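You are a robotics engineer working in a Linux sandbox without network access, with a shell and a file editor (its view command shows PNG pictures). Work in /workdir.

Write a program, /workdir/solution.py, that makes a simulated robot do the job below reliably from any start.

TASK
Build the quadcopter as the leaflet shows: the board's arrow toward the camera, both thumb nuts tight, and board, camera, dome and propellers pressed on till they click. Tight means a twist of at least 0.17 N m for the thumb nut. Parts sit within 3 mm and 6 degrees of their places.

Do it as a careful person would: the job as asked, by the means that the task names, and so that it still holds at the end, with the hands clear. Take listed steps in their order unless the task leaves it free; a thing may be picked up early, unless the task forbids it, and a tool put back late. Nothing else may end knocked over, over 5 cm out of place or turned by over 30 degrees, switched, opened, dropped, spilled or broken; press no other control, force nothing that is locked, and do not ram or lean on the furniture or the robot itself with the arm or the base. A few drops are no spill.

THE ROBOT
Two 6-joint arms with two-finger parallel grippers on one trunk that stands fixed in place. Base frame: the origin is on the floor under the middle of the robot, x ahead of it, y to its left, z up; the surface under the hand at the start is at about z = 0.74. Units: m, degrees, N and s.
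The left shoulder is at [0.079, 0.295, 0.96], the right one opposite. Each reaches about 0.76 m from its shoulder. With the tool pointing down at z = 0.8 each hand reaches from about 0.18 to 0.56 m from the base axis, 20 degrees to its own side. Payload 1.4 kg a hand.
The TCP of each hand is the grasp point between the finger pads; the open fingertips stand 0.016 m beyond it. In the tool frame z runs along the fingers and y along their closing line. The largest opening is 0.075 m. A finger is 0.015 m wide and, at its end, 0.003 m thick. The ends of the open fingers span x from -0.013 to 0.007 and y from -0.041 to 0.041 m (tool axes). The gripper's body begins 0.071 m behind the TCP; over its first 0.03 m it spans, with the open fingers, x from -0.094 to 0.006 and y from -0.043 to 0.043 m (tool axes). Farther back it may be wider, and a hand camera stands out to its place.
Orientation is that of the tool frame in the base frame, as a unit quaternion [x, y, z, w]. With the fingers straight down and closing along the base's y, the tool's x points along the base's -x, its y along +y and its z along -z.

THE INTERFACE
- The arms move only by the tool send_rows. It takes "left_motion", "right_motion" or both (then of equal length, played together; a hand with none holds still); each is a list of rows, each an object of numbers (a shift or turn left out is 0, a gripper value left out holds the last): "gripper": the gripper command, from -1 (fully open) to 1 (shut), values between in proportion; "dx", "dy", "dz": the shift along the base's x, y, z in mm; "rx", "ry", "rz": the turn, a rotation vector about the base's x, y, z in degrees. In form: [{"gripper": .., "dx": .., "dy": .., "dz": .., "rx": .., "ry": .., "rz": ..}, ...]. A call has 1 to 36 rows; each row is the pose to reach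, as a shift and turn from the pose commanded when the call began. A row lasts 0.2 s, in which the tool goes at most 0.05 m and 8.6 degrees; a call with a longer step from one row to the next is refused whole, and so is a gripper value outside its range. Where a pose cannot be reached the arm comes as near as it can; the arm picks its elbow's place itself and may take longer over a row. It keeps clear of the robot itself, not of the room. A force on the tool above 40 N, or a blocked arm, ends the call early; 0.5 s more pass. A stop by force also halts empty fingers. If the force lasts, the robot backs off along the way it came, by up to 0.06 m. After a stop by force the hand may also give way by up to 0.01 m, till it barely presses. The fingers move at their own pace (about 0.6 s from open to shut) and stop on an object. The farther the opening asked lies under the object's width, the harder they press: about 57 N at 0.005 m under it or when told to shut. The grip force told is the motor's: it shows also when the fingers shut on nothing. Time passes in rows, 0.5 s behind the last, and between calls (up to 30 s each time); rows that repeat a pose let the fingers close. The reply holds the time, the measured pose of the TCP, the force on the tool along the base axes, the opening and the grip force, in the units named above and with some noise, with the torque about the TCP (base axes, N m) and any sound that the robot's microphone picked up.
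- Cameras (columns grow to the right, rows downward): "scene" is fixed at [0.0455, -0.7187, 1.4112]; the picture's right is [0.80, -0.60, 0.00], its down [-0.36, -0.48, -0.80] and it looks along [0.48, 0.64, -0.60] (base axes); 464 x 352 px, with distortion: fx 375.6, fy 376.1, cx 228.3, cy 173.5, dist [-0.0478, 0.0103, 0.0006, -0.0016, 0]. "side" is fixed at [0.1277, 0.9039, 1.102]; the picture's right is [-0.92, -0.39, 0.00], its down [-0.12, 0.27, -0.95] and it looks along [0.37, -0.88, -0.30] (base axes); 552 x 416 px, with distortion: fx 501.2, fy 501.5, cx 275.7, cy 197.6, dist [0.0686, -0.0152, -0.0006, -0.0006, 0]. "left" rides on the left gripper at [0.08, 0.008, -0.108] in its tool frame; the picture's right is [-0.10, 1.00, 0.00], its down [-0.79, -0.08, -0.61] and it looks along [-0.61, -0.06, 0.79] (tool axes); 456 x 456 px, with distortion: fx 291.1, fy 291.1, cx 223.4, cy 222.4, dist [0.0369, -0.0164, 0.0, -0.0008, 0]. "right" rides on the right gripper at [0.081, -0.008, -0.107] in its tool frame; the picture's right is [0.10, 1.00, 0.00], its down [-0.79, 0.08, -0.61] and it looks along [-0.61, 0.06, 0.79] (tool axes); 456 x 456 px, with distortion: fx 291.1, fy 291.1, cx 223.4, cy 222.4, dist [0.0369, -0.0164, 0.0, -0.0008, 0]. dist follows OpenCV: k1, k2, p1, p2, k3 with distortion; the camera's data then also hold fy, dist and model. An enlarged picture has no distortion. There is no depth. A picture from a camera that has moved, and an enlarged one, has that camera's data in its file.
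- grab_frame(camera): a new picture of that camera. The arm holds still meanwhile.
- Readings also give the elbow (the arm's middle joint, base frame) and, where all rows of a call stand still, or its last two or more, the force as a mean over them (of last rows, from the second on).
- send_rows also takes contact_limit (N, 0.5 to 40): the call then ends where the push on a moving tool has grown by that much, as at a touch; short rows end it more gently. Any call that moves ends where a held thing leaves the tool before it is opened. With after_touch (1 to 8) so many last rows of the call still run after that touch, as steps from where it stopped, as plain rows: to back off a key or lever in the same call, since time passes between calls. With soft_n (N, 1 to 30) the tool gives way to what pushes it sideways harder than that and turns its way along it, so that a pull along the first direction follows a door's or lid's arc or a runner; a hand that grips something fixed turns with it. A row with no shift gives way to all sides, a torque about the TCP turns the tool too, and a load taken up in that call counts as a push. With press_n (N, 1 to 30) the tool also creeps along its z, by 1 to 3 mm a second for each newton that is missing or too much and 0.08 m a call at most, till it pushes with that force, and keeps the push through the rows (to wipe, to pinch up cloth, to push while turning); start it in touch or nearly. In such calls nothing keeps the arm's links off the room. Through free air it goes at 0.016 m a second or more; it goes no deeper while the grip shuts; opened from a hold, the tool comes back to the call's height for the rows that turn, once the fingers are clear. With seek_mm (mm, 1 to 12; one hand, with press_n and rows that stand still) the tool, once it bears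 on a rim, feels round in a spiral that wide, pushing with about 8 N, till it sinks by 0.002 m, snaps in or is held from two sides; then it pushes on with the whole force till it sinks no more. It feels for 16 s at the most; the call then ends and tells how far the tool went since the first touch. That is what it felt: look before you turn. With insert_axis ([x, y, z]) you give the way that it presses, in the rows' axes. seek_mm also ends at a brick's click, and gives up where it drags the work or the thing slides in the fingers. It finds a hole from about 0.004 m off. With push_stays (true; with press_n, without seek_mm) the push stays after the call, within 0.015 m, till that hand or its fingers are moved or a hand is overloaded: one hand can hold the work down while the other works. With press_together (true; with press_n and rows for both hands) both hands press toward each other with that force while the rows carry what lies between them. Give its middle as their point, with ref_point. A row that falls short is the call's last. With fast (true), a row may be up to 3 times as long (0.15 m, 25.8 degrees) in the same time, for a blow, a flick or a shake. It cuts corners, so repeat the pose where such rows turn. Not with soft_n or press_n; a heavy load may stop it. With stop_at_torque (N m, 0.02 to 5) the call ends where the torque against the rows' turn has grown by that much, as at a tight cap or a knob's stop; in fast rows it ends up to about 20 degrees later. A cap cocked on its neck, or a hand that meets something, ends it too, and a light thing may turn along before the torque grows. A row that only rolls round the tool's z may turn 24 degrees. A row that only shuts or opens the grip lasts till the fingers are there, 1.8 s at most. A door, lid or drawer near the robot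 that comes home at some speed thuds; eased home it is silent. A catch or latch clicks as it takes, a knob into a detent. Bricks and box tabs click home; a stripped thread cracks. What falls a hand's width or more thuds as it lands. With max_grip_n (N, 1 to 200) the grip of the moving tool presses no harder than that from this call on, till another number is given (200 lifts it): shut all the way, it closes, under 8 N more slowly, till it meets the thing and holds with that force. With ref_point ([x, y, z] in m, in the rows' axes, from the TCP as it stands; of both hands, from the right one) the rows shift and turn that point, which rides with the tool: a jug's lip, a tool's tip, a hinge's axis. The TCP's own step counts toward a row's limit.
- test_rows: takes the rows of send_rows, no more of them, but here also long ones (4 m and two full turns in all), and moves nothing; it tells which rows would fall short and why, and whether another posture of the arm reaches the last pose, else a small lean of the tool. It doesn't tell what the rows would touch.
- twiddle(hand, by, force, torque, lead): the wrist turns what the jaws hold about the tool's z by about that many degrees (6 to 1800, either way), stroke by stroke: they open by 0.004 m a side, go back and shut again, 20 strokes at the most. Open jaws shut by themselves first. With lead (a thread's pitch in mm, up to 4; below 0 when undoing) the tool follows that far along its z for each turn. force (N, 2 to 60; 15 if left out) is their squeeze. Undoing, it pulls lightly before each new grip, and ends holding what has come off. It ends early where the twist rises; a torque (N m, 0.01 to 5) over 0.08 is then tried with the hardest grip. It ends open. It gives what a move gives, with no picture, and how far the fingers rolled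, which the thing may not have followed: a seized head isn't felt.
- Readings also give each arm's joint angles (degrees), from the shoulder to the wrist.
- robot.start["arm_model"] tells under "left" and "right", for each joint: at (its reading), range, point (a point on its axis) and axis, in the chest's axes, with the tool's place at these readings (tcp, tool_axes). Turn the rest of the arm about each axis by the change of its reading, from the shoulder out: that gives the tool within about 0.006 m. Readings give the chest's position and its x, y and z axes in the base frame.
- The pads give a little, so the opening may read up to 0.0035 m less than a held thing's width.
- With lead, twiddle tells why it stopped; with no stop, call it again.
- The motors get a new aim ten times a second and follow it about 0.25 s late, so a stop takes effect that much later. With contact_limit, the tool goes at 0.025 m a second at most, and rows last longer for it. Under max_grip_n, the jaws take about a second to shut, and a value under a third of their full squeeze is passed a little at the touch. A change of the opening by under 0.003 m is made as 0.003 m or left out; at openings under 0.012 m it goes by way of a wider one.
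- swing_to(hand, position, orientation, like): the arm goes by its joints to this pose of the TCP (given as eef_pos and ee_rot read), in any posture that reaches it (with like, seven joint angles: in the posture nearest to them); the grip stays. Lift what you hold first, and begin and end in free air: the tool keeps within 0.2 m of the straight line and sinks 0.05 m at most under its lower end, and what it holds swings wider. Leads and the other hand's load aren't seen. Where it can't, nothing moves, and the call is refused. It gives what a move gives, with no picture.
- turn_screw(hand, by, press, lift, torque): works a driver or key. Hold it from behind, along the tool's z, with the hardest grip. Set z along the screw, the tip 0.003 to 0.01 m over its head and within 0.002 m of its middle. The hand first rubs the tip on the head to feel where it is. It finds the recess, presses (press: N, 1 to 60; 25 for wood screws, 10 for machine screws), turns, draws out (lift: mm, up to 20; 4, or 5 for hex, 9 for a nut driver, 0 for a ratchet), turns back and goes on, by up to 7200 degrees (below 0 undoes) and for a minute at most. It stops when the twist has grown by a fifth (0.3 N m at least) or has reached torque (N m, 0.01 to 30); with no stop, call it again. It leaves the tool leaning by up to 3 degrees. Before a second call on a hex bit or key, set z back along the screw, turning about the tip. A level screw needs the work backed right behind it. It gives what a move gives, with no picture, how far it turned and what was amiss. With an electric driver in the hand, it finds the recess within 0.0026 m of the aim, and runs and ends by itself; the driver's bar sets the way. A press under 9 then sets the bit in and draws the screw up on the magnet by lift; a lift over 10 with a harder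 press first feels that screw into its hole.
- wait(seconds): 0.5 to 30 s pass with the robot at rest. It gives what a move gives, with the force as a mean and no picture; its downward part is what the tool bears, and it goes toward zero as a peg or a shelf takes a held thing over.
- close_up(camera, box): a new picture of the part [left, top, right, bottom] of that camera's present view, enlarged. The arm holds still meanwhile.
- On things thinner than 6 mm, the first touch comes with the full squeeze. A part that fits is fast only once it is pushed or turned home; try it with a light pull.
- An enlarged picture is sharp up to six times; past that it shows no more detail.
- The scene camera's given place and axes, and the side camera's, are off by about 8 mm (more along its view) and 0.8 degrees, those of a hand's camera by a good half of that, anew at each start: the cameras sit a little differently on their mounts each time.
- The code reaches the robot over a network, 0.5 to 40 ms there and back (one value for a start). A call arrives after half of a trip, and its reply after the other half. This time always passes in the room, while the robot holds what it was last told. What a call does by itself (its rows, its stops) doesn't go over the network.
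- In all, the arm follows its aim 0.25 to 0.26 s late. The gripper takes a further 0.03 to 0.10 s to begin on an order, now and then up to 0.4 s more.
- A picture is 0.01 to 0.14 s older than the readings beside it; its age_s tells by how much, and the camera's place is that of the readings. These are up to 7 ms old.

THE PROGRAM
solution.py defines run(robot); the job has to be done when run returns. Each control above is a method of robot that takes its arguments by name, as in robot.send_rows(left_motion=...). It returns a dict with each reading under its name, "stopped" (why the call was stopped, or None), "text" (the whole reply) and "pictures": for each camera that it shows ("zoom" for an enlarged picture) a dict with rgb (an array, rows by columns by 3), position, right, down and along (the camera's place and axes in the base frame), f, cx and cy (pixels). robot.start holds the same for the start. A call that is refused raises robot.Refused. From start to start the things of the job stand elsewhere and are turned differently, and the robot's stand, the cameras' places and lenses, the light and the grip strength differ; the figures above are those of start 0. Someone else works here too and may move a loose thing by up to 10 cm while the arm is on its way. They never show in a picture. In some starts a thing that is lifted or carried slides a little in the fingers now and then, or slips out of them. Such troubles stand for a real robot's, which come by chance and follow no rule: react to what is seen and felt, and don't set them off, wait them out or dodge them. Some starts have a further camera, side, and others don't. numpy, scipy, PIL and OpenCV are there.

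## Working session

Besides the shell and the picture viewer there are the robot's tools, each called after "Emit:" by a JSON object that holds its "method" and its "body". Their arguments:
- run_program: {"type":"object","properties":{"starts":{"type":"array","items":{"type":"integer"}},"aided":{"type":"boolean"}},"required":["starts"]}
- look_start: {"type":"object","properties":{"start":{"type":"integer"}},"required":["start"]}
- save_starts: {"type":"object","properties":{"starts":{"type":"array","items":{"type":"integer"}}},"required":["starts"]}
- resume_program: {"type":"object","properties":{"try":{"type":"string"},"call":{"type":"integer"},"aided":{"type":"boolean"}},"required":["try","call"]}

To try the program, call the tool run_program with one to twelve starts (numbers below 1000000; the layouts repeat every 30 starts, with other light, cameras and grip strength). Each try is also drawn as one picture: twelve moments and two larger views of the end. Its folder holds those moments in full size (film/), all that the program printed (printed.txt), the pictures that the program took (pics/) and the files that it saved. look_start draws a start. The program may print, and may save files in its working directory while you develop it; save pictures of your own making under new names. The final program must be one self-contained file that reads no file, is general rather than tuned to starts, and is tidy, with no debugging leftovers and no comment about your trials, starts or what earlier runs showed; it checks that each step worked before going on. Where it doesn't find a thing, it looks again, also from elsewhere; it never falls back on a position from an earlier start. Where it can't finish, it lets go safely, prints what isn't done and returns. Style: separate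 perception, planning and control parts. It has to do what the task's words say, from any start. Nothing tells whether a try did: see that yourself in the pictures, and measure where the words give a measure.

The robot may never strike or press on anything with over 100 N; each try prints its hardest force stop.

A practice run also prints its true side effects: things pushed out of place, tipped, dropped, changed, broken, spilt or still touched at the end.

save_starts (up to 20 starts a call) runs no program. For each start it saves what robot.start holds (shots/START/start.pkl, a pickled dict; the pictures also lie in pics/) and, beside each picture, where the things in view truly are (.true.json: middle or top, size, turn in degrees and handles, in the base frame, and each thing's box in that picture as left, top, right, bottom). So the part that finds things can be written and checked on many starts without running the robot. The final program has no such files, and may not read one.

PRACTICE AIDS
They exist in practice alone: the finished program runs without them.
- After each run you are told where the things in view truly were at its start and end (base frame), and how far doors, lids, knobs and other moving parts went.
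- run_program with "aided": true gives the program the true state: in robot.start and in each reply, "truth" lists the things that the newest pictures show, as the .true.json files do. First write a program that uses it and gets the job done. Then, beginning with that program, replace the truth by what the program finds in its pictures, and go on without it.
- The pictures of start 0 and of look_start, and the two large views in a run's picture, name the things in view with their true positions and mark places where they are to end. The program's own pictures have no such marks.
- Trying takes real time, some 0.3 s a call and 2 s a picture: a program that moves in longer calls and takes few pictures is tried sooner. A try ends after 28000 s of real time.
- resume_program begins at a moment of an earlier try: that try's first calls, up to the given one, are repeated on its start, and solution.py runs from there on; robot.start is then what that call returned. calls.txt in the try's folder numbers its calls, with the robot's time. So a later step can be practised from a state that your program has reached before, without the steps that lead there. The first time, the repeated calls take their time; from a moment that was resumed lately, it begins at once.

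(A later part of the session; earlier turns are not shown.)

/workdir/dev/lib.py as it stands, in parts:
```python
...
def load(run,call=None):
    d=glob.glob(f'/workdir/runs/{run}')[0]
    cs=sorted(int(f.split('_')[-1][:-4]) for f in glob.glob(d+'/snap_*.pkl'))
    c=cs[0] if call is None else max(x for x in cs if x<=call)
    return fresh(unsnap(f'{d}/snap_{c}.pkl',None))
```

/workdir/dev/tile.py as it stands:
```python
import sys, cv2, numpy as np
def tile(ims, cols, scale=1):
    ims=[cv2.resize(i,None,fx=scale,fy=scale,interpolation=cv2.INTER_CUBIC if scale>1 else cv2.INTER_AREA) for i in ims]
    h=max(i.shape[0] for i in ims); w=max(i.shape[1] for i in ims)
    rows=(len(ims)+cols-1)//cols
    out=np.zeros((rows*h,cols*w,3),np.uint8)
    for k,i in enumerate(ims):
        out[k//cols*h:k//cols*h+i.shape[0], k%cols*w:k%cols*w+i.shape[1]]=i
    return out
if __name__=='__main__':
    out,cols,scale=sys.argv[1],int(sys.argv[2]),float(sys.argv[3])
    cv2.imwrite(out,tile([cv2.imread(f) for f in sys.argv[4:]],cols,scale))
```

```bash
cd /workdir && cat src/a_geom.py src/c_parts.py src/e_kin.py; cat dev/lib.py dev/lg.sh dev/res.sh dev/full.sh; ls dev
```

```text
"""Builds the kit quadcopter as its leaflet shows.

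Perception: every part has a solid model whose edges are fitted to the hand cameras' pictures.
Planning:   chooses where to build, which hand and grip to use, and where to set things aside.
Control:    closes the loop on the readings and on the fitted poses, and checks every step.
"""
import contextlib
import copy
import functools
import itertools
import math
import time

import cv2
import numpy as np
from scipy.spatial.transform import Rotation

# ======================================================================================
# Geometry
# ======================================================================================

MM = 1e-3
DEG = math.pi / 180


def pose(rotation=None, position=(0, 0, 0)):
    T = np.eye(4)
    if rotation is not None:
        T[:3, :3] = rotation
    T[:3, 3] = position
    return T


def inv(T):
    return pose(T[:3, :3].T, -T[:3, :3].T @ T[:3, 3])


def apply(T, points):
    return np.asarray(points, float) @ T[:3, :3].T + T[:3, 3]


def turn(vector):
    return cv2.Rodrigues(np.asarray(vector, float))[0]


def turn_of(R):
    return Rotation.from_matrix(R).as_rotvec()


def rx(degrees):
    return turn([degrees * DEG, 0, 0])


def ry(degrees):
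    return turn([0, degrees * DEG, 0])


def rz(degrees):
    return turn([0, 0, degrees * DEG])


def place(x=0.0, y=0.0, z=0.0, yaw=0.0):
    return pose(rz(yaw), (x, y, z))


def yaw_of(T):
    return math.degrees(math.atan2(T[1, 0] - T[0, 1], T[0, 0] + T[1, 1]))


def tilt_of(T):
    return math.degrees(math.acos(np.clip(T[2, 2], -1, 1)))


def wrap(degrees, period=360.0):
    return (degrees + period / 2) % period - period / 2


def twist(step):
    """The pose that a shift and a rotation vector make."""
    return pose(turn(step[3:]), step[:3])


def twist_of(T):
    return np.r_[T[:3, 3], turn_of(T[:3, :3])]


def skew(v):
    return np.array([[0, -v[2], v[1]], [v[2], 0, -v[0]], [-v[1], v[0], 0]])


def adjoint(T):
    """Carries a small twist from the frame T into the frame that T is given in."""
    R = T[:3, :3]
    return np.block([[R, skew(T[:3, 3]) @ R], [np.zeros((3, 3)), R]])


def spread(shift_mm, turn_deg):
    """Covariance of a twist from its standard deviations (one for all axes, or three)."""
    return np.diag(np.r_[np.ones(3) * shift_mm * MM, np.ones(3) * turn_deg * DEG] ** 2)


def unit(v):
    v = np.asarray(v, float)
    return v / (np.linalg.norm(v, axis=-1, keepdims=True) + 1e-12)


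def length(v):
    return float(np.linalg.norm(v))


# ======================================================================================
# Perception: the kit and the gripper (mm; each part stands on z = 0)
# ======================================================================================

DECK, BEAM, PLATE, MOTOR, MAST = 10.0, 23.5, 27.5, 43.0, 60.0
STUD, REACH, MAST_AT, SOCKET_AT = 52.0, 118.0, 58.0, -57.4
# The gripper's largest opening (m).
WIDE = 0.075
ARM_COLOURS = {45: 'white', 135: 'white', 225: 'red', 315: 'red'}
PROP_COLOURS = {45: 'blue', 135: 'orange', 225: 'blue', 315: 'orange'}


def bevelled(a, b, z0, z1, cut, colour, edges):
    rings = ((cut, z0), (0, z0 + cut), (0, z1 - cut), (cut, z1))
    return Solid([[(x, y, z) for x, y in cut_rectangle(a - d, b - d, 0.02 if d else cut)] for d, z in rings],
                 colour, edges)


def pin(x, y, radius, z0, z1, colour):
    return lathe(x, y, [(radius, z0), (radius, z1 - 1.5), (radius - 1, z1)], colour, 12, 'outline')


def tab(x0, x1, y0, y1):
    rings = ((0, DECK), (0, DECK + 3.2), (0.7, DECK + 3.9))
    return Solid([[(x, y, z) for x, y in rectangle(x0 + d, x1 - d, y0 + d, y1 - d)] for d, z in rings],
                 'black', 'outline')


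def hub_solids(colour):
    solids = [prism(cut_rectangle(68, 68, 39.8), 5, DECK, colour), prism(circle(0, 0, 55, 8), 0, 5, 'black', 'none'),
              tab(-7.5, 7.5, -47.1, -45), patch([(-7.1, -27), (0, -40.2), (7.1, -27)], DECK, 'yellow'),
              lathe(0, MAST_AT, [(5.9, DECK), (5.9, MAST - 0.8), (5.1, MAST)], 'black', 16, 'outline'),
              pin(0, MAST_AT, 3, MAST, 67, 'steel')]
    for yaw, mark in ARM_COLOURS.items():
        seat = [patch(rectangle(33, 66, -8, 8), DECK, mark), pin(39, 0, 2.45, DECK, 21, 'steel'),
                pin(59, 0, 2.45, DECK, 21, 'steel')]
        solids += [solid.turned(yaw) for solid in seat] + [tab(19, 21.2, -7.5, 7.5).turned(yaw - 45)]
    for side in (-1, 1):
        solids += [lathe(side * STUD, 0, [(5.35, DECK), (5.35, BEAM)], 'brass', 6, 'all'),
                   pin(side * STUD, 0, 2.9, BEAM, 41.8, 'steel'),
                   patch(rectangle(side * 15 - 2.5, side * 15 + 2.5, -15, 15), DECK, 'yellow'),
                   tab(side * 13.25 - 1, side * 13.25 + 1, -65.8, -47.2)]
    return solids


def arm_solids(colour):
    return [lathe(0, 0, [(20.35, 0), (20.35, BEAM)], colour, 24), box(-86, -15, -8, 8, DECK, BEAM, colour),
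            box(-45.7, -15, -7.7, 7.7, 0, DECK, colour), pin(-28, 0, 1.95, BEAM, 31.8, colour),
            box(-51, -36, -2.8, 2.8, BEAM, 24.4, 'black', 'outline'), patch(rectangle(-51, -36, -0.8, 0.8), 24.4, 'yellow'),
            lathe(0, 0, [(13.9, BEAM), (13.9, 36.8)], 'black', 24),
            lathe(0, 0, [(13.95, 36.8), (13.95, 40.3), (12.1, MOTOR)], 'steel', 24), pin(0, 0, 2.5, MOTOR, 51, 'steel'),
            *[patch(circle(x, 0, 3, 16), BEAM, 'hole') for x in (-79, -59)],
            *[patch(circle(x, y, 2.26, 6), MOTOR, 'orange') for x, y in circle(0, 0, 8.8, 6)]]


def guard_solids(colour):
    solids = (bow(0, 14.95, 19.6, 0, 360, 0, 11.9, colour, 20) + bow(-28, 2.6, 6.6, 0, 360, 0, 4.8, colour, 12)
              + bow(0, 56.1, 59.1, -70, 70, 21, 28, colour, 14) + [box(-23, -19, -3, 3, 0, 4.8, colour, 'outline')])
    for yaw in (-62, 0, 62):
        solids += [box(18.6, 58.9, -1.9, 1.9, 0, 3.4, colour).turned(yaw),
                   box(56.4, 58.9, -1.9, 1.9, 3.4, 21, colour).turned(yaw)]
    return solids


def plate_solids(colour):
    half = [box(42, 62, -11.9, 11.9, 0, 3.9, colour), patch(circle(STUD, 0, 3.7, 16), 3.9, 'steel'),
            box(19.4, 22.1, -40.8, 40.8, 4, 16.3, colour), box(-19.4, 19.4, 38.4, 40.8, 4, 16.3, colour)]
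    return [prism(cut_rectangle(42, 44, 14), 0, 4, colour)] + half + [solid.turned(180) for solid in half]


def battery_solids(colour):
    return [bevelled(18.35, 37, 0, 30, 2.2, colour, 'outline'), patch(rectangle(-15.6, 15.6, -7.1, 7.1), 30, 'white')]


def board_solids(colour):
    rail = Solid([[(x, y, z) for x, y in rectangle(12.4, 17.9 - d, d - 17.9, 17.9 - d)]
                  for d, z in ((2, 0), (0, 3), (0, 8))], 'black')
    return [box(-18, 18, -18, 18, 8, 10.6, colour), box(-4.6, 4.6, -4.6, 4.6, 10.6, 12, 'black'),
            prism([(-7, -7), (0, -17), (7, -7)], 10.6, 12.3, 'yellow'),
            rail, rail.turned(180)]


def camera_solids(colour):
    lens = lathe(0, 0, [(7.05, 9), (7.05, 19.4), (6.4, 20)], 'black', 16).moved(pose(rx(90), (0, 0, 13 * MM)))
    return [bevelled(11, 9, 0, 24, 2, colour, 'all'), lens]


def nut_solids(colour):
    return [lathe(0, 0, [(7.45, 0), (7.45, 9)], colour), lathe(0, 0, [(12.3, 9), (12.3, 21)], colour, 24),
            patch(circle(0, 0, 4.5, 16), 21, 'black')]


def dome_solids(colour):
    return [lathe(0, 0, [(17.05, 0), (17.05, 12), (12.05, 16)], colour, 24)]


def prop_solids(colour):
    rings = [[(8.8 * math.sin(u) * math.cos(v), 1.1 * math.sin(u) * math.sin(v), 25.8 - 23.8 * math.cos(u))
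              for v in np.arange(8) * math.pi / 4] for u in np.linspace(0.12, math.pi - 0.12, 9)]
    pitch = -18.8 if colour == 'blue' else 18.8
    blade = Solid(rings, colour, 'outline').moved(pose(rx(pitch) @ ry(90) @ rz(90), (0, 0, 4.9 * MM)))
    return [lathe(0, 0, [(7.5, 0), (7.5, 14), (4.5, 16)], colour), blade, blade.turned(180)]


def gripper_solids(opening):
    """The fingers at an opening (m) and the body behind them, in the tool frame."""
    half, solids = opening / MM / 2, []
    # Height, front edge, back edge, inner face and outer face of a finger.
    levels = [(-54, 8.9, -86, 3.8, 22.5), (-44.5, 6.9, -60.9, 3.25, 21.3), (-26.7, 7.1, -42.8, 1.95, 13.45),
              (-8.9, 6.5, -24.5, 0.25, 7), (15, 6.8, -5.4, -0.05, 2.85), (16, 5.1, -3.3, 0.65, 1.6)]
    for side in (1, -1):
        rings = [[(x, y, z) for x, y in rectangle(back, front, *sorted((side * (half + inner), side * (half + outer))))]
                 for z, front, back, inner, outer in levels]
        solids += [Solid(rings[k:k + 2], 'gripper', 'outline') for k in range(len(rings) - 1)]
        solids.append(box(-94, 7, *sorted((side * (half + 3), side * (half + 23))), -62, -54, 'gripper', 'none'))
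    return solids + [box(-40, 7, half - 35, half + 22, -64, -56, 'gripper', 'none'),
                     box(-94, 7, -43, 43, -101, -63, 'gripper', 'none')]


@functools.lru_cache(maxsize=8)
def gripper_model(opening):
    return Model(gripper_solids(opening))
# ======================================================================================
# Perception: where the arms truly are
# ======================================================================================

HANDS = ('left', 'right')
TABLE = 0.74
DOWN = np.diag([-1.0, 1.0, -1.0])


def aimed(position, heading, tilt=0.0):
    """A tool pose with the camera behind the fingers as seen along heading, and the fingers tilted that way."""
    return pose(rz(heading) @ ry(-tilt) @ DOWN, position)


def raised(T, height):
    return pose(None, (0, 0, height)) @ T


class Linkage:
    """One arm as yaw, shoulder, elbow, wrist pitch, wrist lean and roll, all in degrees."""

    def __init__(self, model, chest):
        points, tcp = np.array(model['point']) + chest, np.array(model['tcp']) + chest
        axes, at = np.array(model['tool_axes']), model['at']
        self.foot = np.r_[points[0, :2], points[1, 2]]
        self.inset = length(points[1, :2] - points[0, :2])
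        self.upper, self.fore = length(points[3] - points[1]), length(points[4] - points[3])
        self.crook = at[1] + at[3] - math.degrees(math.acos((points[4, 2] - points[3, 2]) / self.fore))
        self.neck = length(np.cross(points[5] - points[4], model['axis'][5]))
        wrist = points[5] + np.dot(points[4] - points[5], model['axis'][5]) * np.array(model['axis'][5])
        self.wrist = axes @ (wrist - tcp) * (1, 0, 1)

    def frames(self, q):
        """The pose of the TCP, and a point and the axis of each joint."""
        R = rz(q[0])
        p = self.foot + R[:, 0] * self.inset
        joints = [(self.foot, R[:, 2])]
        for angle, link in ((q[1], self.upper), (q[1] + q[2] - self.crook, self.fore), (q[1] + q[2] + q[3], self.neck)):
            joints.append((p, R[:, 1]))
            p = p + (R @ ry(angle))[:, 2] * link
        R = R @ ry(q[1] + q[2] + q[3])
        joints.append((p, R[:, 0]))
        R = R @ rx(q[4])
        joints.append((p, R[:, 2]))
        R = R @ rz(q[5])
        return pose(R, p - R @ self.wrist), np.array(joints)

    def solve(self, T):
        """Joint angles for a pose of the TCP, or for an array of poses; out of reach the elbow is straight."""
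        R = T[..., :3, :3]
        wrist = T[..., :3, 3] + R @ self.wrist - self.foot
        yaw = np.arctan2(wrist[..., 1], wrist[..., 0])
        c, s = np.cos(yaw)[..., None], np.sin(yaw)[..., None]
        ahead, across = c * R[..., 0, :] + s * R[..., 1, :], c * R[..., 1, :] - s * R[..., 0, :]
        pitch = np.arctan2(ahead[..., 2], R[..., 2, 2]) % (2 * math.pi)
        out = np.hypot(wrist[..., 0], wrist[..., 1]) - self.inset - self.neck * np.sin(pitch)
        up = wrist[..., 2] - self.neck * np.cos(pitch)
        cosine = np.clip((out ** 2 + up ** 2 - self.upper ** 2 - self.fore ** 2) / (2 * self.upper * self.fore), -1, 1)
        bend = np.arccos(cosine)
        shoulder = np.arctan2(out, up) - np.arctan2(self.fore * np.sin(bend), self.upper + self.fore * cosine)
        elbow = bend + self.crook * DEG
        lean, roll = -np.arcsin(np.clip(across[..., 2], -1, 1)), np.arctan2(across[..., 0], across[..., 1])
        return np.degrees(np.stack([yaw, shoulder, elbow, pitch - shoulder - elbow, lean, roll], axis=-1))

    def loads(self, q):
        """Gravity's torque on each joint (N m)."""
        T, joints = self.frames(q)
        masses = [(joints[2, 0], 1.0, 1), (joints[3, 0], 0.8, 2), (joints[4, 0], 0.4, 3),
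                  (apply(T, (-0.03, 0, -0.1)), 0.9, 5)]
        torques = np.zeros(6)
        for centre, mass, last in masses:
            levers, axes = centre - joints[:last + 1, 0], joints[:last + 1, 1]
            torques[:last + 1] += 9.81 * mass * (levers[:, 0] * axes[:, 1] - levers[:, 1] * axes[:, 0])
        return torques


class Gauge:
    """Maps between an arm's readings and its true pose, given an estimate of its errors.

    The errors are: its foot's pose, the zeros of five joints, the sag of four, the tool's pose, and the passing play.
    """

    FOOT, ZEROS, SAG, TOOL, PLAY = slice(0, 6), slice(6, 11), slice(11, 15), slice(15, 21), slice(21, 27)
    USUAL = np.r_[np.zeros(11), np.array([0.03, 0.05, 0.37, 1.05]) * DEG, np.zeros(12)]
    DOUBT = np.r_[np.array([12, 12, 7]) * MM, np.array([1, 1, 1, 1, 1, 3, 3, 3, 0.05, 0.07, 0.15, 0.3]) * DEG,
                  np.full(3, 1.5 * MM), np.full(3, 0.5 * DEG), np.full(3, 0.5 * MM), np.full(3, 0.1 * DEG)]

    def __init__(self, linkage):
        self.linkage, self.error = linkage, self.USUAL.copy()

    def _ends(self):
        foot = pose(None, self.linkage.foot)
        return foot @ twist(self.error[self.FOOT]) @ inv(foot), twist(self.error[self.TOOL] + self.error[self.PLAY])

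    def _sag(self, loads):
        return np.r_[0, self.error[self.SAG] * loads[1:5], 0] / DEG

    def _zeros(self):
        return np.r_[0, self.error[self.ZEROS]] / DEG

    def truly(self, q):
        """The true pose at the read joint angles, and its twist (tool frame) for each error."""
        loads, (foot, tool) = self.linkage.loads(q), self._ends()
        T, joints = self.linkage.frames(q + self._zeros() + self._sag(loads))
        turns = np.c_[np.cross(joints[:, 1], T[:3, 3] - joints[:, 0]) @ T[:3, :3], joints[:, 1] @ T[:3, :3]].T
        slopes = np.hstack([adjoint(inv(T) @ pose(None, self.linkage.foot)), turns[:, 1:], turns[:, 1:5] * loads[1:5],
                            np.eye(6), np.eye(6)])
        return foot @ T @ tool, slopes

    def _solve(self, T):
        foot, tool = self._ends()
        return self.linkage.solve(inv(foot) @ T @ inv(tool))

    def joints(self, T):
        """The joint angles to be read when the tool truly is at T."""
        q = self._solve(T) - self._zeros()
        return q - self._sag(self.linkage.loads(q))

    def margin(self, T):
        """Degrees left to the nearest joint limit at each pose, with a nearly straight elbow counted as one."""
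        true = self._solve(T)
        q = true - self._zeros()
        return np.min([np.minimum(true[..., 2], q[..., 2]) - self.linkage.crook - 20, 168 - q[..., 2], q[..., 1] + 35,
                       86 - np.abs(q[..., 3]), 75 - np.abs(q[..., 4]), 115 - np.abs(q[..., 5])], axis=0)
import sys,os,json,pickle,time,glob
sys.path.insert(0,'/workdir/dev')
for f in sorted(glob.glob('/workdir/src/*.py')): exec(compile(open(f).read(),f,'exec'))
from tile import tile
np.set_printoptions(linewidth=220,suppress=True,precision=2)
U=np.array([MM]*3+[DEG]*3)
def overlay(view,items,scale=2,flip=True):
    im=np.clip(view.rgb*np.array([190,185,170]),0,255).astype(np.uint8)[:,:,::-1]
    im=cv2.resize(im,None,fx=scale,fy=scale,interpolation=cv2.INTER_CUBIC)
    for k,(m,T) in enumerate(items):
        o=Outline(view,m,T,[x for j,x in enumerate(items) if j!=k],spacing=5/scale)
        for q,s in zip(view.pixels(apply(T,o.points)),o.signed):
            x,y=((q+.5)*scale-.5).round().astype(int); im[y:y+1+(scale>1.4),x:x+1+(scale>1.4)]=(0,255,0) if s else (255,0,255)
    return im[::-1,::-1].copy() if flip else im
exec(open('/workdir/dev/hooks.py').read())
DEV.f=sys.stdout; DEV.show=False
def topview(b,extra=()):
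    sc=b.scene; s=900; im=np.full((int(.76*s),int(1.4*s),3),60,np.uint8)
    px=lambda p:np.c_[(.7-p[...,1])*s,(.86-p[...,0])*s].round().astype(np.int32)
    if b.planner is not None:
        for q in px(GRID[b.planner.unknown.heights<TABLE]): cv2.rectangle(im,tuple(q-2),tuple(q+2),(170,170,170),-1)
    items=[(p.model,p.T) for p in sc.parts if p.state!='unseen']+list(extra); hs=[]
    for m,T in items:
        for h,f in zip(m.hulls(apply(T,m.corners)),m.features): hs.append((h[:,2].max(),px(h),np.clip(np.linalg.solve(TO_FEATURE,f)[::-1]*235,0,255)))
    for z,q,c in sorted(hs,key=lambda x:x[0]): cv2.fillConvexPoly(im,cv2.convexHull(q),tuple(map(float,c)))
    return im
exec(open('/workdir/dev/xl.py').read())
def load(run,call=None):
    d=glob.glob(f'/workdir/runs/{run}')[0]
    cs=sorted(int(f.split('_')[-1][:-4]) for f in glob.glob(d+'/snap_*.pkl'))
    c=cs[0] if call is None else max(x for x in cs if x<=call)
    return fresh(unsnap(f'{d}/snap_{c}.pkl',None))
#!/bin/bash
# lg.sh RUN [extra egrep -v pattern]
grep -vE " follow | try | Q |${2:-zzzz}" /workdir/runs/$1*/log.txt | sed -E 's/(left|right) joints allow[^]]*\]//; s/stopped=None//; s/  +/ /g' | cut -c1-${W:-190}
#!/bin/bash
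# res.sh TRY CALL [max setbacks] -> solution.py that resumes from a snapshot
cat > /tmp/xr.py <<PY
def run(robot):
    global MOST_SETBACKS
    MOST_SETBACKS=${3:-3}
    b=fresh(unsnap('/workdir/runs/$1/snap_$2.pkl',Spy(robot)))
    b.build(); b.finish()
PY
/workdir/dev/mk.sh dev/hooks.py dev/xl.py /tmp/xr.py
#!/bin/bash
cat > /tmp/xf.py <<PY
def run(robot):
    global MOST_SETBACKS
    MOST_SETBACKS=${1:-8}
    b=Builder(Spy(robot))
    try: b.build()
    finally: b.finish()
PY
/workdir/dev/mk.sh dev/hooks.py dev/xl.py /tmp/xf.py
allt.pkl
ba.pkl
ba.py
base.py
camsz.py
ed.py
ex1.py
ex2.py
ex3.py
far.py
fing.py
fp.json
fr.py
full.sh
hooks.py
kinerr.py
kinerr2.py
lay.py
lay2.py
lg.sh
lib.py
mk.sh
mounts.pkl
ov.py
ov2.py
par.json
pm.py
rect.py
rep.py
res.sh
scene5.py
setp.py
showlog.py
simplan.py
slips.py
snap_s0.pkl
snap_s13.pkl
snap_s15.pkl
snap_s2.pkl
snap_s22.pkl
snap_s26.pkl
snap_s6.pkl
snap_s7.pkl
snap_s9.pkl
t1.py
t2.py
t3.py
t4.py
t5.py
t6.py
t7.py
t8.py
t9.py
tile.py
tries.pkl
x1.py
x2.py
x_survey.py
xl.py
```

```bash
cd /workdir && W=170 dev/lg.sh 042_start146 "zzzz" | awk '$1>=236 && $1<=300' | cut -c1-190
```

```text
236 248s rows right 12 {'press_n': 1, 'insert_axis': [0, 0, -1], 'push_stays': True} F [-0.4, 0.9, 9.4] M [0.0, 0.06, -0.04] w 0.03
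237 252s rows right 3 {'contact_limit': 33} stopped=stopped in row 3 (right hand): the force on the tool passed its limit at 40 N (the readings are from after the stop); 
237 252s SHOVE False [-1.38 -5.46 2.66 -2.47 4.04 -1. ]
238 253s rows right 1 {} stops so far=1, the hardest at 40 N F [0.1, 0.2, 1.3] M [-0.04, 0.06, -0.01] w 0.04
239 254s rows right 2 {} stops so far=1, the hardest at 40 N F [2.9, 3.3, -1.7] M [0.02, -0.04, 0.0] w 0.04
241 254s misfit green board 0.69 184.60 [-3. -1.26 3.2 0.27 5.36 -0.24]
242 256s rows right 2 {} stops so far=1, the hardest at 40 N F [-1.2, -0.3, -1.9] M [-0.03, -0.05, -0.01] w 0.04
244 260s rows right 16 {} stops so far=1, the hardest at 40 N F [-0.6, 0.3, -1.1] M [0.01, -0.06, 0.08] w 0.07
245 263s rows left 13 {} stops so far=1, the hardest at 40 N F [2.8, -1.5, 0.9] M [0.02, 0.03, -0.03] w 0.07
247 263s misfit green board 0.78 130.00 [-0.98 -1.12 1.35 0.18 -2.7 -2.35]
247 263s SNAP 247
248 265s rows left 4 {} stops so far=1, the hardest at 40 N F [3.8, -5.2, 0.4] M [0.01, 0.07, 0.1] w 0.00
251 267s rows left 4 {} stops so far=1, the hardest at 40 N F [1.1, -1.8, 1.2] M [0.04, 0.08, 0.02] w 0.00
254 269s rows left 2 {} stops so far=1, the hardest at 40 N F [1.5, -1.0, 1.6] M [0.02, 0.07, -0.02] w 0.00
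255 272s rows left 12 {'press_n': 15, 'insert_axis': [0, 0, -1], 'push_stays': True} stops so far=1, the hardest at 40 N F [-2.2, 1.8, 13.2] M [0.02, 0.03, -0.04] w 0.00
255 272s PRESS 15 False [-1.97, 2.07, 10.81] 
256 274s rows left 12 {'press_n': 23, 'insert_axis': [0, 0, -1], 'push_stays': True} stops so far=1, the hardest at 40 N F [-1.7, 2.2, 22.4] M [0.08, 0.13, -0.04] w 0.00
256 274s PRESS 23 False [-2.72, 2.89, 20.99] 
257 277s rows left 12 {'press_n': 30, 'insert_axis': [0, 0, -1], 'push_stays': True} stops so far=1, the hardest at 40 N F [-1.5, 1.3, 29.3] M [0.18, 0.14, 0.01] w 0.00
257 277s PRESS 30 False [-3.19, 3.0, 27.84] 
258 280s rows left 12 {'press_n': 1, 'insert_axis': [0, 0, -1], 'push_stays': True} stops so far=1, the hardest at 40 N F [1.1, -0.6, 9.1] M [0.04, 0.06, 0.02] w 0.00
259 285s rows left 3 {'contact_limit': 33} stopped=stopped in row 3 (left hand): the arm was blocked (hand on something outside); the commanded pose is now the measured o
259 285s SHOVE False 
260 286s rows left 2 {} stops so far=2, the hardest at 40 N F [-3.0, 2.4, -0.5] M [-0.09, -0.04, -0.02] w 0.00
261 287s rows left 1 {} stops so far=2, the hardest at 40 N F [1.0, -1.2, -1.0] M [0.01, -0.01, -0.03] w 0.07
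263 287s misfit green board 0.77 165.00 [-1.43 -0.61 0.17 1.31 1.23 -2.07]
263 287s SNAP 263
263 287s MOVE white arm left 0.51 tilt 0.00 [46.48 23.23] [43.65 9.92] 45.01 seat
264 288s rows left 2 {} stops so far=2, the hardest at 40 N F [-0.3, 0.2, -0.5] M [-0.07, -0.01, 0.04] w 0.07
266 291s rows left 8 {} stops so far=2, the hardest at 40 N F [5.1, -0.5, -0.2] M [0.05, 0.02, 0.03] w 0.04
269 292s rows left 1 {} stops so far=2, the hardest at 40 N F [1.0, -0.1, 1.2] M [0.03, 0.07, -0.07] w 0.04
271 294s rows left 3 {} stops so far=2, the hardest at 40 N F [1.1, 0.4, 1.9] M [0.05, 0.07, -0.02] w 0.04
271 294s take error [-0.21 0.99 -1.64 -0.16 -0.2 -0.11]
272 295s rows left 1 {} stops so far=2, the hardest at 40 N F [-0.9, 0.6, 0.4] M [-0.03, -0.03, -0.01] w 0.03
272 295s gripped white arm 25.80 27.90
273 296s rows left 3 {} stops so far=2, the hardest at 40 N F [-2.7, 0.2, -3.6] M [0.0, -0.04, -0.02] w 0.03
274 296s held white arm 0.83 449.00 [ 0.07 0.23 -0.07 0.03 -0.18 0.17] free 0.83 [ 0.03 0.17 -0.21 0.08 -0.11 0.14]
275 298s rows left 6 {} stops so far=2, the hardest at 40 N F [-8.5, 5.0, -1.7] M [-0.01, -0.03, -0.02] w 0.03
277 298s held white arm 0.81 491.60 [ 0.16 0.17 -0.01 -0.05 -0.27 0.16] free 0.81 [ 0.16 0.19 -0.01 -0.02 -0.27 0.17]
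278 298s held white arm 0.81 492.00 [ 0.16 0.18 -0.01 -0.05 -0.28 0.16] free 0.81 [ 0.18 0.22 0.08 -0.04 -0.33 0.19]
278 298s moved? 0.62 [-1.01 -0.88 1.1 0.46 -0.12 -1.16]
279 300s rows left 3 {} stops so far=2, the hardest at 40 N F [1.7, -1.2, 0.4] M [0.03, 0.03, 0.02] w 0.03
281 300s held white arm 0.83 490.20 [ 0.14 0.2 -0.04 -0.02 -0.26 0.2 ] free 0.83 [ 0.14 0.19 -0.05 -0.02 -0.26 0.2 ]
282 301s rows left 2 {} stops so far=2, the hardest at 40 N F [0.6, 0.2, 0.6] M [-0.02, 0.03, 0.03] w 0.03
283 301s held white arm 0.84 488.60 [ 0.13 0.24 -0.04 0.02 -0.25 0.2 ] free 0.84 [ 0.13 0.23 -0.08 0.03 -0.23 0.2 ]
283 301s HOVER white arm [-0.99 1.87 15.37 0.18 -0.05 -0.15] [0. 0.]
284 303s rows left 3 {} stops so far=2, the hardest at 40 N F [-2.4, 0.3, 3.2] M [-0.04, 0.06, -0.01] w 0.03
284 303s TAP 4.82 [-1.06 0.72 10.22 0.1 -0.05 0.04]
285 303s held white arm 0.85 487.60 [ 0.11 0.2 -0.04 -0.03 -0.21 0.19] free 0.85 [ 0.1 0.17 -0.08 -0.03 -0.18 0.17]
285 303s SEEN white arm [-1.12 1.43 10.84 0.08 0. -0.12]
286 304s rows left 1 {} stops so far=2, the hardest at 40 N F [-7.2, 3.2, -1.9] M [-0.01, -0.07, 0.05] w 0.03
287 305s rows left 1 {} stops so far=2, the hardest at 40 N F [-6.1, 2.5, 0.7] M [-0.02, -0.02, -0.03] w 0.03
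288 305s held white arm 0.83 489.20 [ 0.11 0.2 -0.03 -0.03 -0.21 0.19] free 0.84 [ 0.11 0.21 -0.04 -0.01 -0.2 0.2 ]
288 305s HOVER white arm [ 0.68 -0.73 14.86 -0.04 -0.03 0.03] [ 1.06 -0.13]
289 306s rows left 3 {} stops so far=2, the hardest at 40 N F [0.0, -0.1, -0.4] M [0.01, -0.01, 0.0] w 0.03
289 306s TAP 4.22 [ 0.23 -0.55 4.58 0.05 -0. 0.04]
290 307s rows left 2 {} stops so far=2, the hardest at 40 N F [-4.7, 1.9, 3.7] M [-0.09, 0.03, 0.03] w 0.03
290 307s TAP -2.50 [ 0.19 -0.18 -0.41 0.05 -0. 0.04]
291 307s held white arm 0.84 505.00 [ 0.09 0.14 -0.03 -0.11 -0.17 0.17] free 0.84 [ 0.07 0.11 -0.09 -0.11 -0.14 0.15]
291 307s SEEN white arm [ 0.31 0.36 0.09 -0.02 0.04 0.04]
292 309s rows left 1 {} stops so far=2, the hardest at 40 N F [-1.1, -0.2, 0.2] M [0.02, 0.03, 0.01] w 0.04
293 310s rows left 2 {} stops so far=2, the hardest at 40 N F [-5.1, 2.9, -1.9] M [-0.07, -0.02, -0.06] w 0.04
295 310s misfit white arm 0.85 510.00 [ 0.23 0.04 0.1 -0.07 0.06 -0.07]
295 310s SNAP 295
295 310s MOVE white arm right 0.52 tilt 0.00 [ 33.12 -20.71] [43.66 -6.75] -44.92 seat
296 311s rows left 1 {} stops so far=2, the hardest at 40 N F [-9.2, 5.9, -0.3] M [-0.04, -0.07, -0.02] w 0.04
297 314s rows left 12 {} stops so far=2, the hardest at 40 N F [5.3, 1.6, 2.4] M [0.01, 0.04, 0.08] w 0.07
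298 316s rows right 8 {} stops so far=2, the hardest at 40 N F [-3.9, -3.3, 0.6] M [0.0, 0.01, 0.06] w 0.04
```

```bash
cd /workdir && W=170 dev/lg.sh 042_start146 "zzzz" | awk '$1>=205 && $1<=236' | cut -c1-170; cat dev/hooks.py dev/xl.py; ls runs/042_start146 | head -50 | tr '\n' ' '
```

```text
205 211s rows right 1 {} F [1.9, -0.2, -0.4] M [0.04, 0.02, 0.0] w 0.00
207 216s rows right 19 {} F [5.7, -1.7, -0.4] M [0.0, 0.02, 0.06] w 0.05
210 217s rows right 3 {} F [-0.6, 1.3, 0.8] M [-0.01, 0.01, 0.0] w 0.05
212 219s rows right 2 {} F [-0.2, 0.2, 1.2] M [-0.01, 0.02, 0.03] w 0.05
212 219s take error [ 0.6 1.25 -0.9 -0.32 0.05 -0.14]
213 220s rows right 1 {} F [-1.9, 1.5, 0.9] M [0.0, 0.03, -0.03] w 0.04
213 220s gripped green board 35.00 36.00
214 221s rows right 3 {} F [-1.1, 0.2, -2.5] M [-0.04, -0.03, 0.02] w 0.04
215 221s held green board 0.75 208.80 [-0.56 -0.03 0.03 0.26 -0.36 -0.1 ] free 0.75 [-0.52 0.01 0.08 0.42 -0.41 -0.17]
216 226s rows right 22 {} F [2.7, 1.5, -0.2] M [0.01, 0.0, 0.04] w 0.04
217 228s rows right 7 {} F [2.8, 4.3, 0.4] M [0.04, -0.01, -0.05] w 0.04
219 228s held green board 0.84 184.20 [-0.55 -0.02 0.01 0.29 -0.37 -0.11] free 0.84 [-0.49 0. 0.09 0.39 -0.44 -0.13]
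220 228s held green board 0.84 185.40 [-0.56 -0.02 0.01 0.3 -0.36 -0.1 ] free 0.84 [-0.52 0. 0.06 0.37 -0.41 -0.11]
221 230s rows right 3 {} F [-2.1, -3.7, 0.7] M [-0.06, 0.01, -0.01] w 0.04
223 230s held green board 0.82 150.40 [-0.5 -0.05 0.1 0.12 -0.43 0.13] free 0.82 [-0.37 0.03 0.26 0.37 -0.57 -0.02]
224 231s rows right 2 {} F [0.2, 0.9, 1.3] M [-0.03, 0.0, 0.01] w 0.04
225 231s held green board 0.79 147.60 [-0.44 -0.03 0.12 0.23 -0.33 -0.15] free 0.79 [-0.16 0.09 0.47 0.54 -0.68 -0.25]
225 231s HOVER green board [-1.61 0.69 8.57 0.01 0.25 -0.25] [0. 0.]
226 233s rows right 3 {} F [0.7, 1.9, 3.0] M [0.0, 0.06, -0.02] w 0.04
226 233s TAP -1.20 [-0.79 -0.3 3.89 0.01 0.19 -0.18]
227 233s held green board 0.69 170.20 [-0.46 0.02 0.1 0.31 -0.09 -0.25] free 0.66 [ 6.83 1.7 9.65 2.66 -7.64 -1.07]
227 233s SEEN green board [-1.45 0.43 3.66 0.03 0.35 -0.18]
228 234s rows right 1 {} F [1.3, 1.2, -3.2] M [0.02, 0.01, 0.01] w 0.04
229 234s rows right 1 {} F [-1.6, -0.9, 2.6] M [-0.01, 0.03, 0.01] w 0.04
230 234s held green board 0.59 169.80 [-0.1 -0.27 0.26 -1.41 0.83 -1.42] free 0.65 [ 5.41 1.43 7.74 2.27 -6.36 -0.69]
230 234s HOVER green board [ 5.68 2.15 15.36 1.96 -6.32 -0.49] [-0.25 -0.86]
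231 236s rows right 5 {} F [-4.2, -4.5, 3.4] M [-0.01, -0.01, -0.02] w 0.04
231 236s TAP -1.20 [ 2.46 0.94 9.69 0.6 -0.49 -0.22]
232 236s held green board 0.71 153.20 [ 0.06 -0. 0.1 -0.33 0.19 -0.1 ] free 0.79 [-6.63 -1.75 -6.85 -1.94 6.15 0.36]
232 236s SEEN green board [-4.65 0.21 2.65 -1.44 5.72 0.26]
233 240s rows right 12 {'press_n': 15, 'insert_axis': [0, 0, -1], 'push_stays': True} F [-1.3, -2.1, 13.7] M [0.14, -0.05, 0.03] w 0.03
233 240s PRESS 15 False [-1.51, -1.59, 12.74] [-4.28 -0.91 1.07 -1.33 5.66 0.08]
234 242s rows right 12 {'press_n': 23, 'insert_axis': [0, 0, -1], 'push_stays': True} F [-5.7, -6.6, 22.2] M [0.23, -0.06, 0.06] w 0.03
234 242s PRESS 23 False [-4.64, -4.85, 20.85] [-4.17 -1.26 -0.2 -1.49 5.66 -0.01]
235 246s rows right 12 {'press_n': 30, 'insert_axis': [0, 0, -1], 'push_stays': True} F [-5.5, -6.9, 28.6] M [0.29, 0.02, 0.07] w 0.03
235 246s PRESS 30 False [-6.6, -7.04, 27.87] [-4.74 -1.36 -1.48 -1.65 5.33 -0.41]
236 248s rows right 12 {'press_n': 1, 'insert_axis': [0, 0, -1], 'push_stays': True} F [-0.4, 0.9, 9.4] M [0.0, 0.06, -0.04] w 0.03
import pickle, os, sys, time, traceback
U=np.array([MM]*3+[DEG]*3)
np.set_printoptions(linewidth=250,suppress=True,precision=2)
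class DEV: calls=0; t=0.0; f=None; n=0; show=True
def fmt(x):
    if isinstance(x,(float,np.floating)): return f'{x:.2f}'
    if isinstance(x,tuple): return '('+' '.join(fmt(y) for y in x)+')'
    if isinstance(x,dict) and 'text' in x:
        extra=[l for l in x['text'].split('\n') if not any(l.startswith(k+':') for k in x if k not in('stopped',))]
        return f"stopped={x.get('stopped')} "+' | '.join(extra)[:700]+' '+' '.join(f"{k}={v}" for k,v in x.items() if k not in('text','pictures','stopped','t') and not k.startswith(('left_','right_','chest')))
    return str(x)
def log(*a):
    if DEV.f is None: DEV.f=open('log.txt','a',buffering=1)
    if a[0]=='Q': a=a[:5]+tuple(' '.join(f'{v:.3f}' for v in x) for x in a[5:])
    if a[0]=='rows': r=a[4]; h=a[1]; a=a+('F',r[h+'_force'],'M',r[h+'_torque'],'w',r[h+'_width'])
    DEV.f.write(f'{DEV.calls} {DEV.t:.0f}s '+' '.join(fmt(x) for x in a)+'\n')
def show(scene,hand,view,tag,extra=()):
    if not DEV.show: return
    im=np.clip(view.rgb*np.array([190,185,170]),0,255).astype(np.uint8)[:,:,::-1].copy()
    items=scene._around(hand,view)+list(extra)
    for k,(m,T) in enumerate(items):
        o=Outline(view,m,T,[x for j,x in enumerate(items) if j!=k],spacing=4)
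        for q,s in zip(view.pixels(apply(T,o.points)).round().astype(int),o.signed): im[q[1],q[0]]=(0,255,0) if s else (255,0,255)
    cv2.putText(im,f'{DEV.calls} {tag}',(4,448),0,.5,(0,255,255))
    cv2.imwrite(f'o{DEV.calls:04d}_{tag}.jpg',im,[1,92,cv2.IMWRITE_JPEG_SAMPLING_FACTOR,cv2.IMWRITE_JPEG_SAMPLING_FACTOR_444])
class Spy:
    def __init__(s,r): s._r=r; s.start=r.start; s.Refused=r.Refused
    def __getattr__(s,k):
        f=getattr(s._r,k)
        def g(**kw):
            DEV.calls+=1; r=f(**kw); DEV.t=r.get('t',DEV.t); return r
        return g
class Pk(pickle.Pickler):
    def persistent_id(s,o):
        if isinstance(o,Spy): return 'robot'
        if isinstance(o,type) and globals().get(o.__name__) is o and o.__module__==Spy.__module__: return 'C'+o.__name__
def snap(b,name):
    for h in b.hands:
        h.zoom=None
        if h.view is not None: h.view._smooth,h.view._fields={},{}
    with open(f'snap_{name}.pkl','wb') as f: Pk(f,2).dump((b,DEV.calls))
    log('SNAP',name)
def unsnap(path,robot):
    class Up(pickle.Unpickler):
        def persistent_load(s,p): return robot if p=='robot' else globals()[p[1:]]
    b,DEV.calls=Up(open(path,'rb')).load(); b.troubles=(Setback,robot.Refused if robot else Setback); return b
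def checkpoint(b,shaken=False):
    if b.planner and not shaken:
        t=b.troubles; b.troubles=None; snap(b,str(DEV.calls)); b.troubles=t
def fresh(b):
    b.planner.grips={p.kind:Grips(p) for p in {p.kind:p for p in b.scene.parts}.values()}
    for p in b.scene.parts: p.model=Model(SOLIDS[p.kind](p.colour))
    if not hasattr(b,'steps'): b.steps=leaflet(b.scene.hub)
    for st in b.steps:
        for s in st: s.entry,s.rest=np.array(FITS[s.kind])*MM
    for h in b.hands:
        for k,v in dict(clicked=False,pressing=False,refused=False,width=None,zoom=None,settling=False).items():
            if not hasattr(h,k): setattr(h,k,v)
    for p in b.scene.parts:
        if not hasattr(p,'sought'): p.sought=False
    if not hasattr(b.scene,'hints'): b.scene.hints=[]
    if not hasattr(b.planner,'failures'): b.planner.failures=[]
    if not hasattr(b.scene,'bare'): b.scene.bare=b.planner.unknown.heights<TABLE
    if not hasattr(b,'running'): b.running={h:[0.08] for h in b.hands}
    return b
def side(robot,p,w=.16,cam='side'):
    pic=robot.start['pictures'].get(cam) or robot.grab_frame(camera=cam)['pictures'][cam]
    robot.start['pictures'][cam]=pic
    q=apply(inv(camera_pose(pic)),p); u=q[:2]/q[2]*pic['f']+(pic['cx'],pic['cy']); r=w/2*pic['f']/q[2]
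    z=robot.close_up(camera=cam,box=[int(u[0]-r),int(u[1]-r*.7),int(u[0]+r),int(u[1]+r*.7)])['pictures']['zoom']
    cv2.imwrite(f's{DEV.calls:04d}.jpg',z['rgb'][:,:,::-1])
def remap(b,d):
    """dev: rebuild the table map of an old snapshot from its survey pictures"""
    import glob,json
    fs=sorted(glob.glob(d+'/pics/*.json'))[:120]; js=[json.load(open(f)) for f in fs]; out=[]
    for hand,angles,vote in b.scene.glimpses[:40]:
        c=[(np.abs(hand.linkage.solve(camera_pose(p)@inv(hand.told_mount))-angles).max(),f,p) for f,p in zip(fs,js) if f.endswith(hand.name+'.json')]
        e,f,p=min(c,key=lambda x:x[0])
        if e<.3: out.append((hand,angles,colour_masks(View(dict(p,rgb=cv2.imread(f[:-4]+'png')[:,:,::-1]),hand.white))['plain']))
    b.scene.glimpses=out; b.scene.map_table(); site=b.planner.site; b.planner=Planner(b.scene); b.planner.site=site
calls.txt film film.png log.txt o0009_confirm.jpg o0010_confirm.jpg o0011_confirm.jpg o0012_confirm.jpg o0013_confirm.jpg o0014_confirm.jpg o0015_confirm.jpg o0016_confirm.jpg o0017_confirm.jpg o0018_confirm.jpg o0019_confirm.jpg o0019_look.jpg o0022_confirm.jpg o0022_look.jpg o0025_confirm.jpg o0026_confirm.jpg o0027_confirm.jpg o0028_confirm.jpg o0029_confirm.jpg o0030_confirm.jpg o0030_look.jpg o0032_look.jpg o0034_look.jpg o0037_confirm.jpg o0037_look.jpg o0039_look.jpg o0046_confirm.jpg o0047_confirm.jpg o0047_look.jpg o0050_confirm.jpg o0051_confirm.jpg o0051_look.jpg o0054_confirm.jpg o0055_confirm.jpg o0055_look.jpg o0057_look.jpg o0060_confirm.jpg o0061_confirm.jpg o0061_look.jpg o0063_look.jpg o0065_look.jpg o0068_look.jpg o0069_inspect.jpg o0071_inspect.jpg o0075_held.jpg o0077_look.jpg 
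```

```bash
cd /workdir && d=runs/042_start146; python3 dev/tile.py v/a.png 3 1 $d/o0225_held.jpg $d/o0227_held.jpg $d/o0230_held.jpg $d/o0232_held.jpg $d/o0241_seat.jpg $d/o0263_seat.jpg; cat $d/calls.txt | sed -n 222,232p | cut -c1-200; ls $d/pics | sed -n 300,310p
```

```text
222 229.9 s grab_frame
223 230.1 s close_up
224 231.1 s send_rows
225 231.3 s close_up
226 232.6 s send_rows
227 232.8 s close_up
228 233.7 s send_rows
229 234.4 s send_rows
230 234.7 s close_up
231 236.3 s send_rows
232 236.6 s close_up
1192_zoom.png
1194_zoom.json
1194_zoom.png
1200_right.json
1200_right.png
1201_zoom.json
1201_zoom.png
122_left.json
122_left.png
123_zoom.json
123_zoom.png
```

View /workdir/v/a.png

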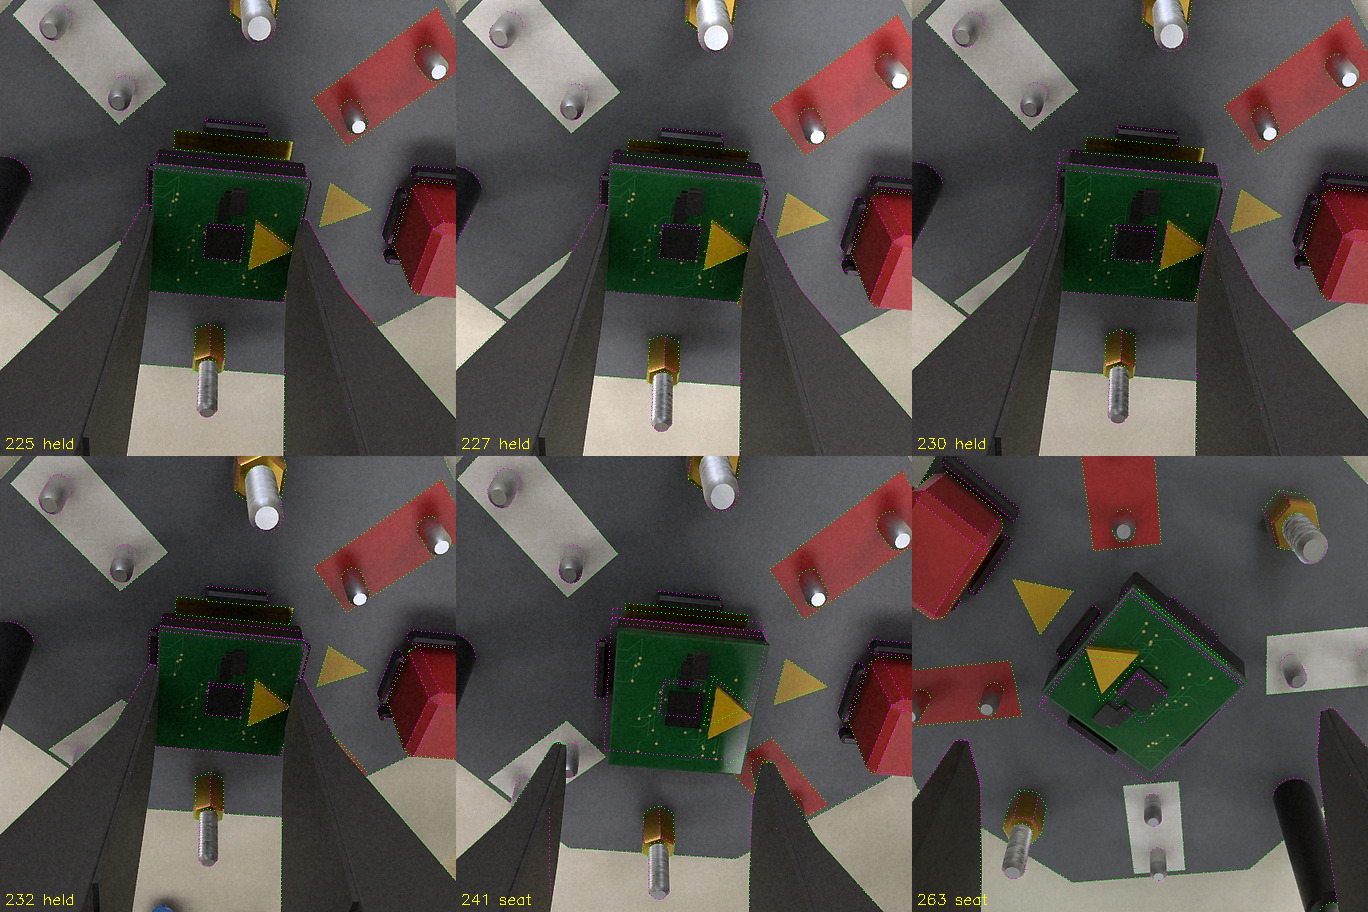

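```bash
cd /workdir && ls runs/042_start146/snap_* | tr '\n' ' '; ls runs/042_start146/pics | grep -E '^2[0-3][0-9]_' | tr '\n' ' '; cat runs/042_start146/pics/230_zoom.json | head -c 900
```

```text
runs/042_start146/snap_1018.pkl runs/042_start146/snap_103.pkl runs/042_start146/snap_1046.pkl runs/042_start146/snap_1094.pkl runs/042_start146/snap_1113.pkl runs/042_start146/snap_1140.pkl runs/042_start146/snap_122.pkl runs/042_start146/snap_141.pkl runs/042_start146/snap_159.pkl runs/042_start146/snap_201.pkl runs/042_start146/snap_247.pkl runs/042_start146/snap_263.pkl runs/042_start146/snap_295.pkl runs/042_start146/snap_322.pkl runs/042_start146/snap_348.pkl runs/042_start146/snap_375.pkl runs/042_start146/snap_403.pkl runs/042_start146/snap_438.pkl runs/042_start146/snap_573.pkl runs/042_start146/snap_593.pkl runs/042_start146/snap_623.pkl runs/042_start146/snap_65.pkl runs/042_start146/snap_758.pkl runs/042_start146/snap_788.pkl runs/042_start146/snap_817.pkl runs/042_start146/snap_84.pkl runs/042_start146/snap_848.pkl runs/042_start146/snap_866.pkl runs/042_start146/snap_880.pkl runs/042_start146/snap_898.pkl runs/042_start146/snap_924.pkl runs/042_start146/snap_959.pkl runs/042_start146/snap_988.pkl 200_left.json 200_left.png 201_zoom.json 201_zoom.png 203_zoom.json 203_zoom.png 205_zoom.json 205_zoom.png 208_zoom.json 208_zoom.png 210_zoom.json 210_zoom.png 213_right.json 213_right.png 215_right.json 215_right.png 228_left.json 228_left.png 229_zoom.json 229_zoom.png 237_right.json 237_right.png 238_zoom.json 238_zoom.png cat: runs/042_start146/pics/230_zoom.json: No such file or directory
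```

```bash
cd /workdir && cat >> dev/lib.py <<'EOF'
def picmap(run):
    """call number -> picture dict"""
    d=glob.glob(f'/workdir/runs/{run}')[0]
    cs=[int(l.split()[0]) for l in open(d+'/calls.txt') if l.split()[-1] in('grab_frame','close_up')]
    fs=sorted((f for f in glob.glob(d+'/pics/*.json') if not os.path.basename(f).startswith('000') and 'true' not in f),key=lambda f:int(os.path.basename(f).split('_')[0]))
    if len(cs)!=len(fs): print('count differs',len(cs),len(fs))
    return dict(zip(cs,fs))
def pic(f): return dict(json.load(open(f)),rgb=cv2.imread(f[:-4]+'png')[:,:,::-1].copy())
EOF
export OMP_NUM_THREADS=1 OPENBLAS_NUM_THREADS=1; python3 - <<'EOF'
exec(open('/workdir/dev/lib.py').read())
m=picmap('042_start146'); print({k:os.path.basename(v) for k,v in m.items() if 200<k<245})
print(open(m[230]).read()[:900])
EOF
head -5 runs/042_start146/calls.txt
```

```text
{201: '229_zoom.json', 208: '237_right.json', 209: '238_zoom.json', 211: '240_zoom.json', 215: '244_zoom.json', 218: '248_right.json', 219: '249_zoom.json', 220: '250_zoom.json', 222: '252_right.json', 223: '253_zoom.json', 225: '255_zoom.json', 227: '257_zoom.json', 230: '260_zoom.json', 232: '262_zoom.json', 240: '271_right.json', 241: '272_zoom.json'}
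{"position": [0.3633, -0.0569, 0.8904], "right": [-0.9951, -0.0967, -0.0202], "down": [-0.0879, 0.7741, 0.627], "along": [-0.045, 0.6258, -0.7787], "f": 590.5, "cx": 220.5, "cy": 280.7, "age_s": 0.036}
1 0.8 s swing_to
2 3.2 s send_rows
3 4.0 s swing_to
4 5.5 s send_rows
5 5.8 s grab_frame
```

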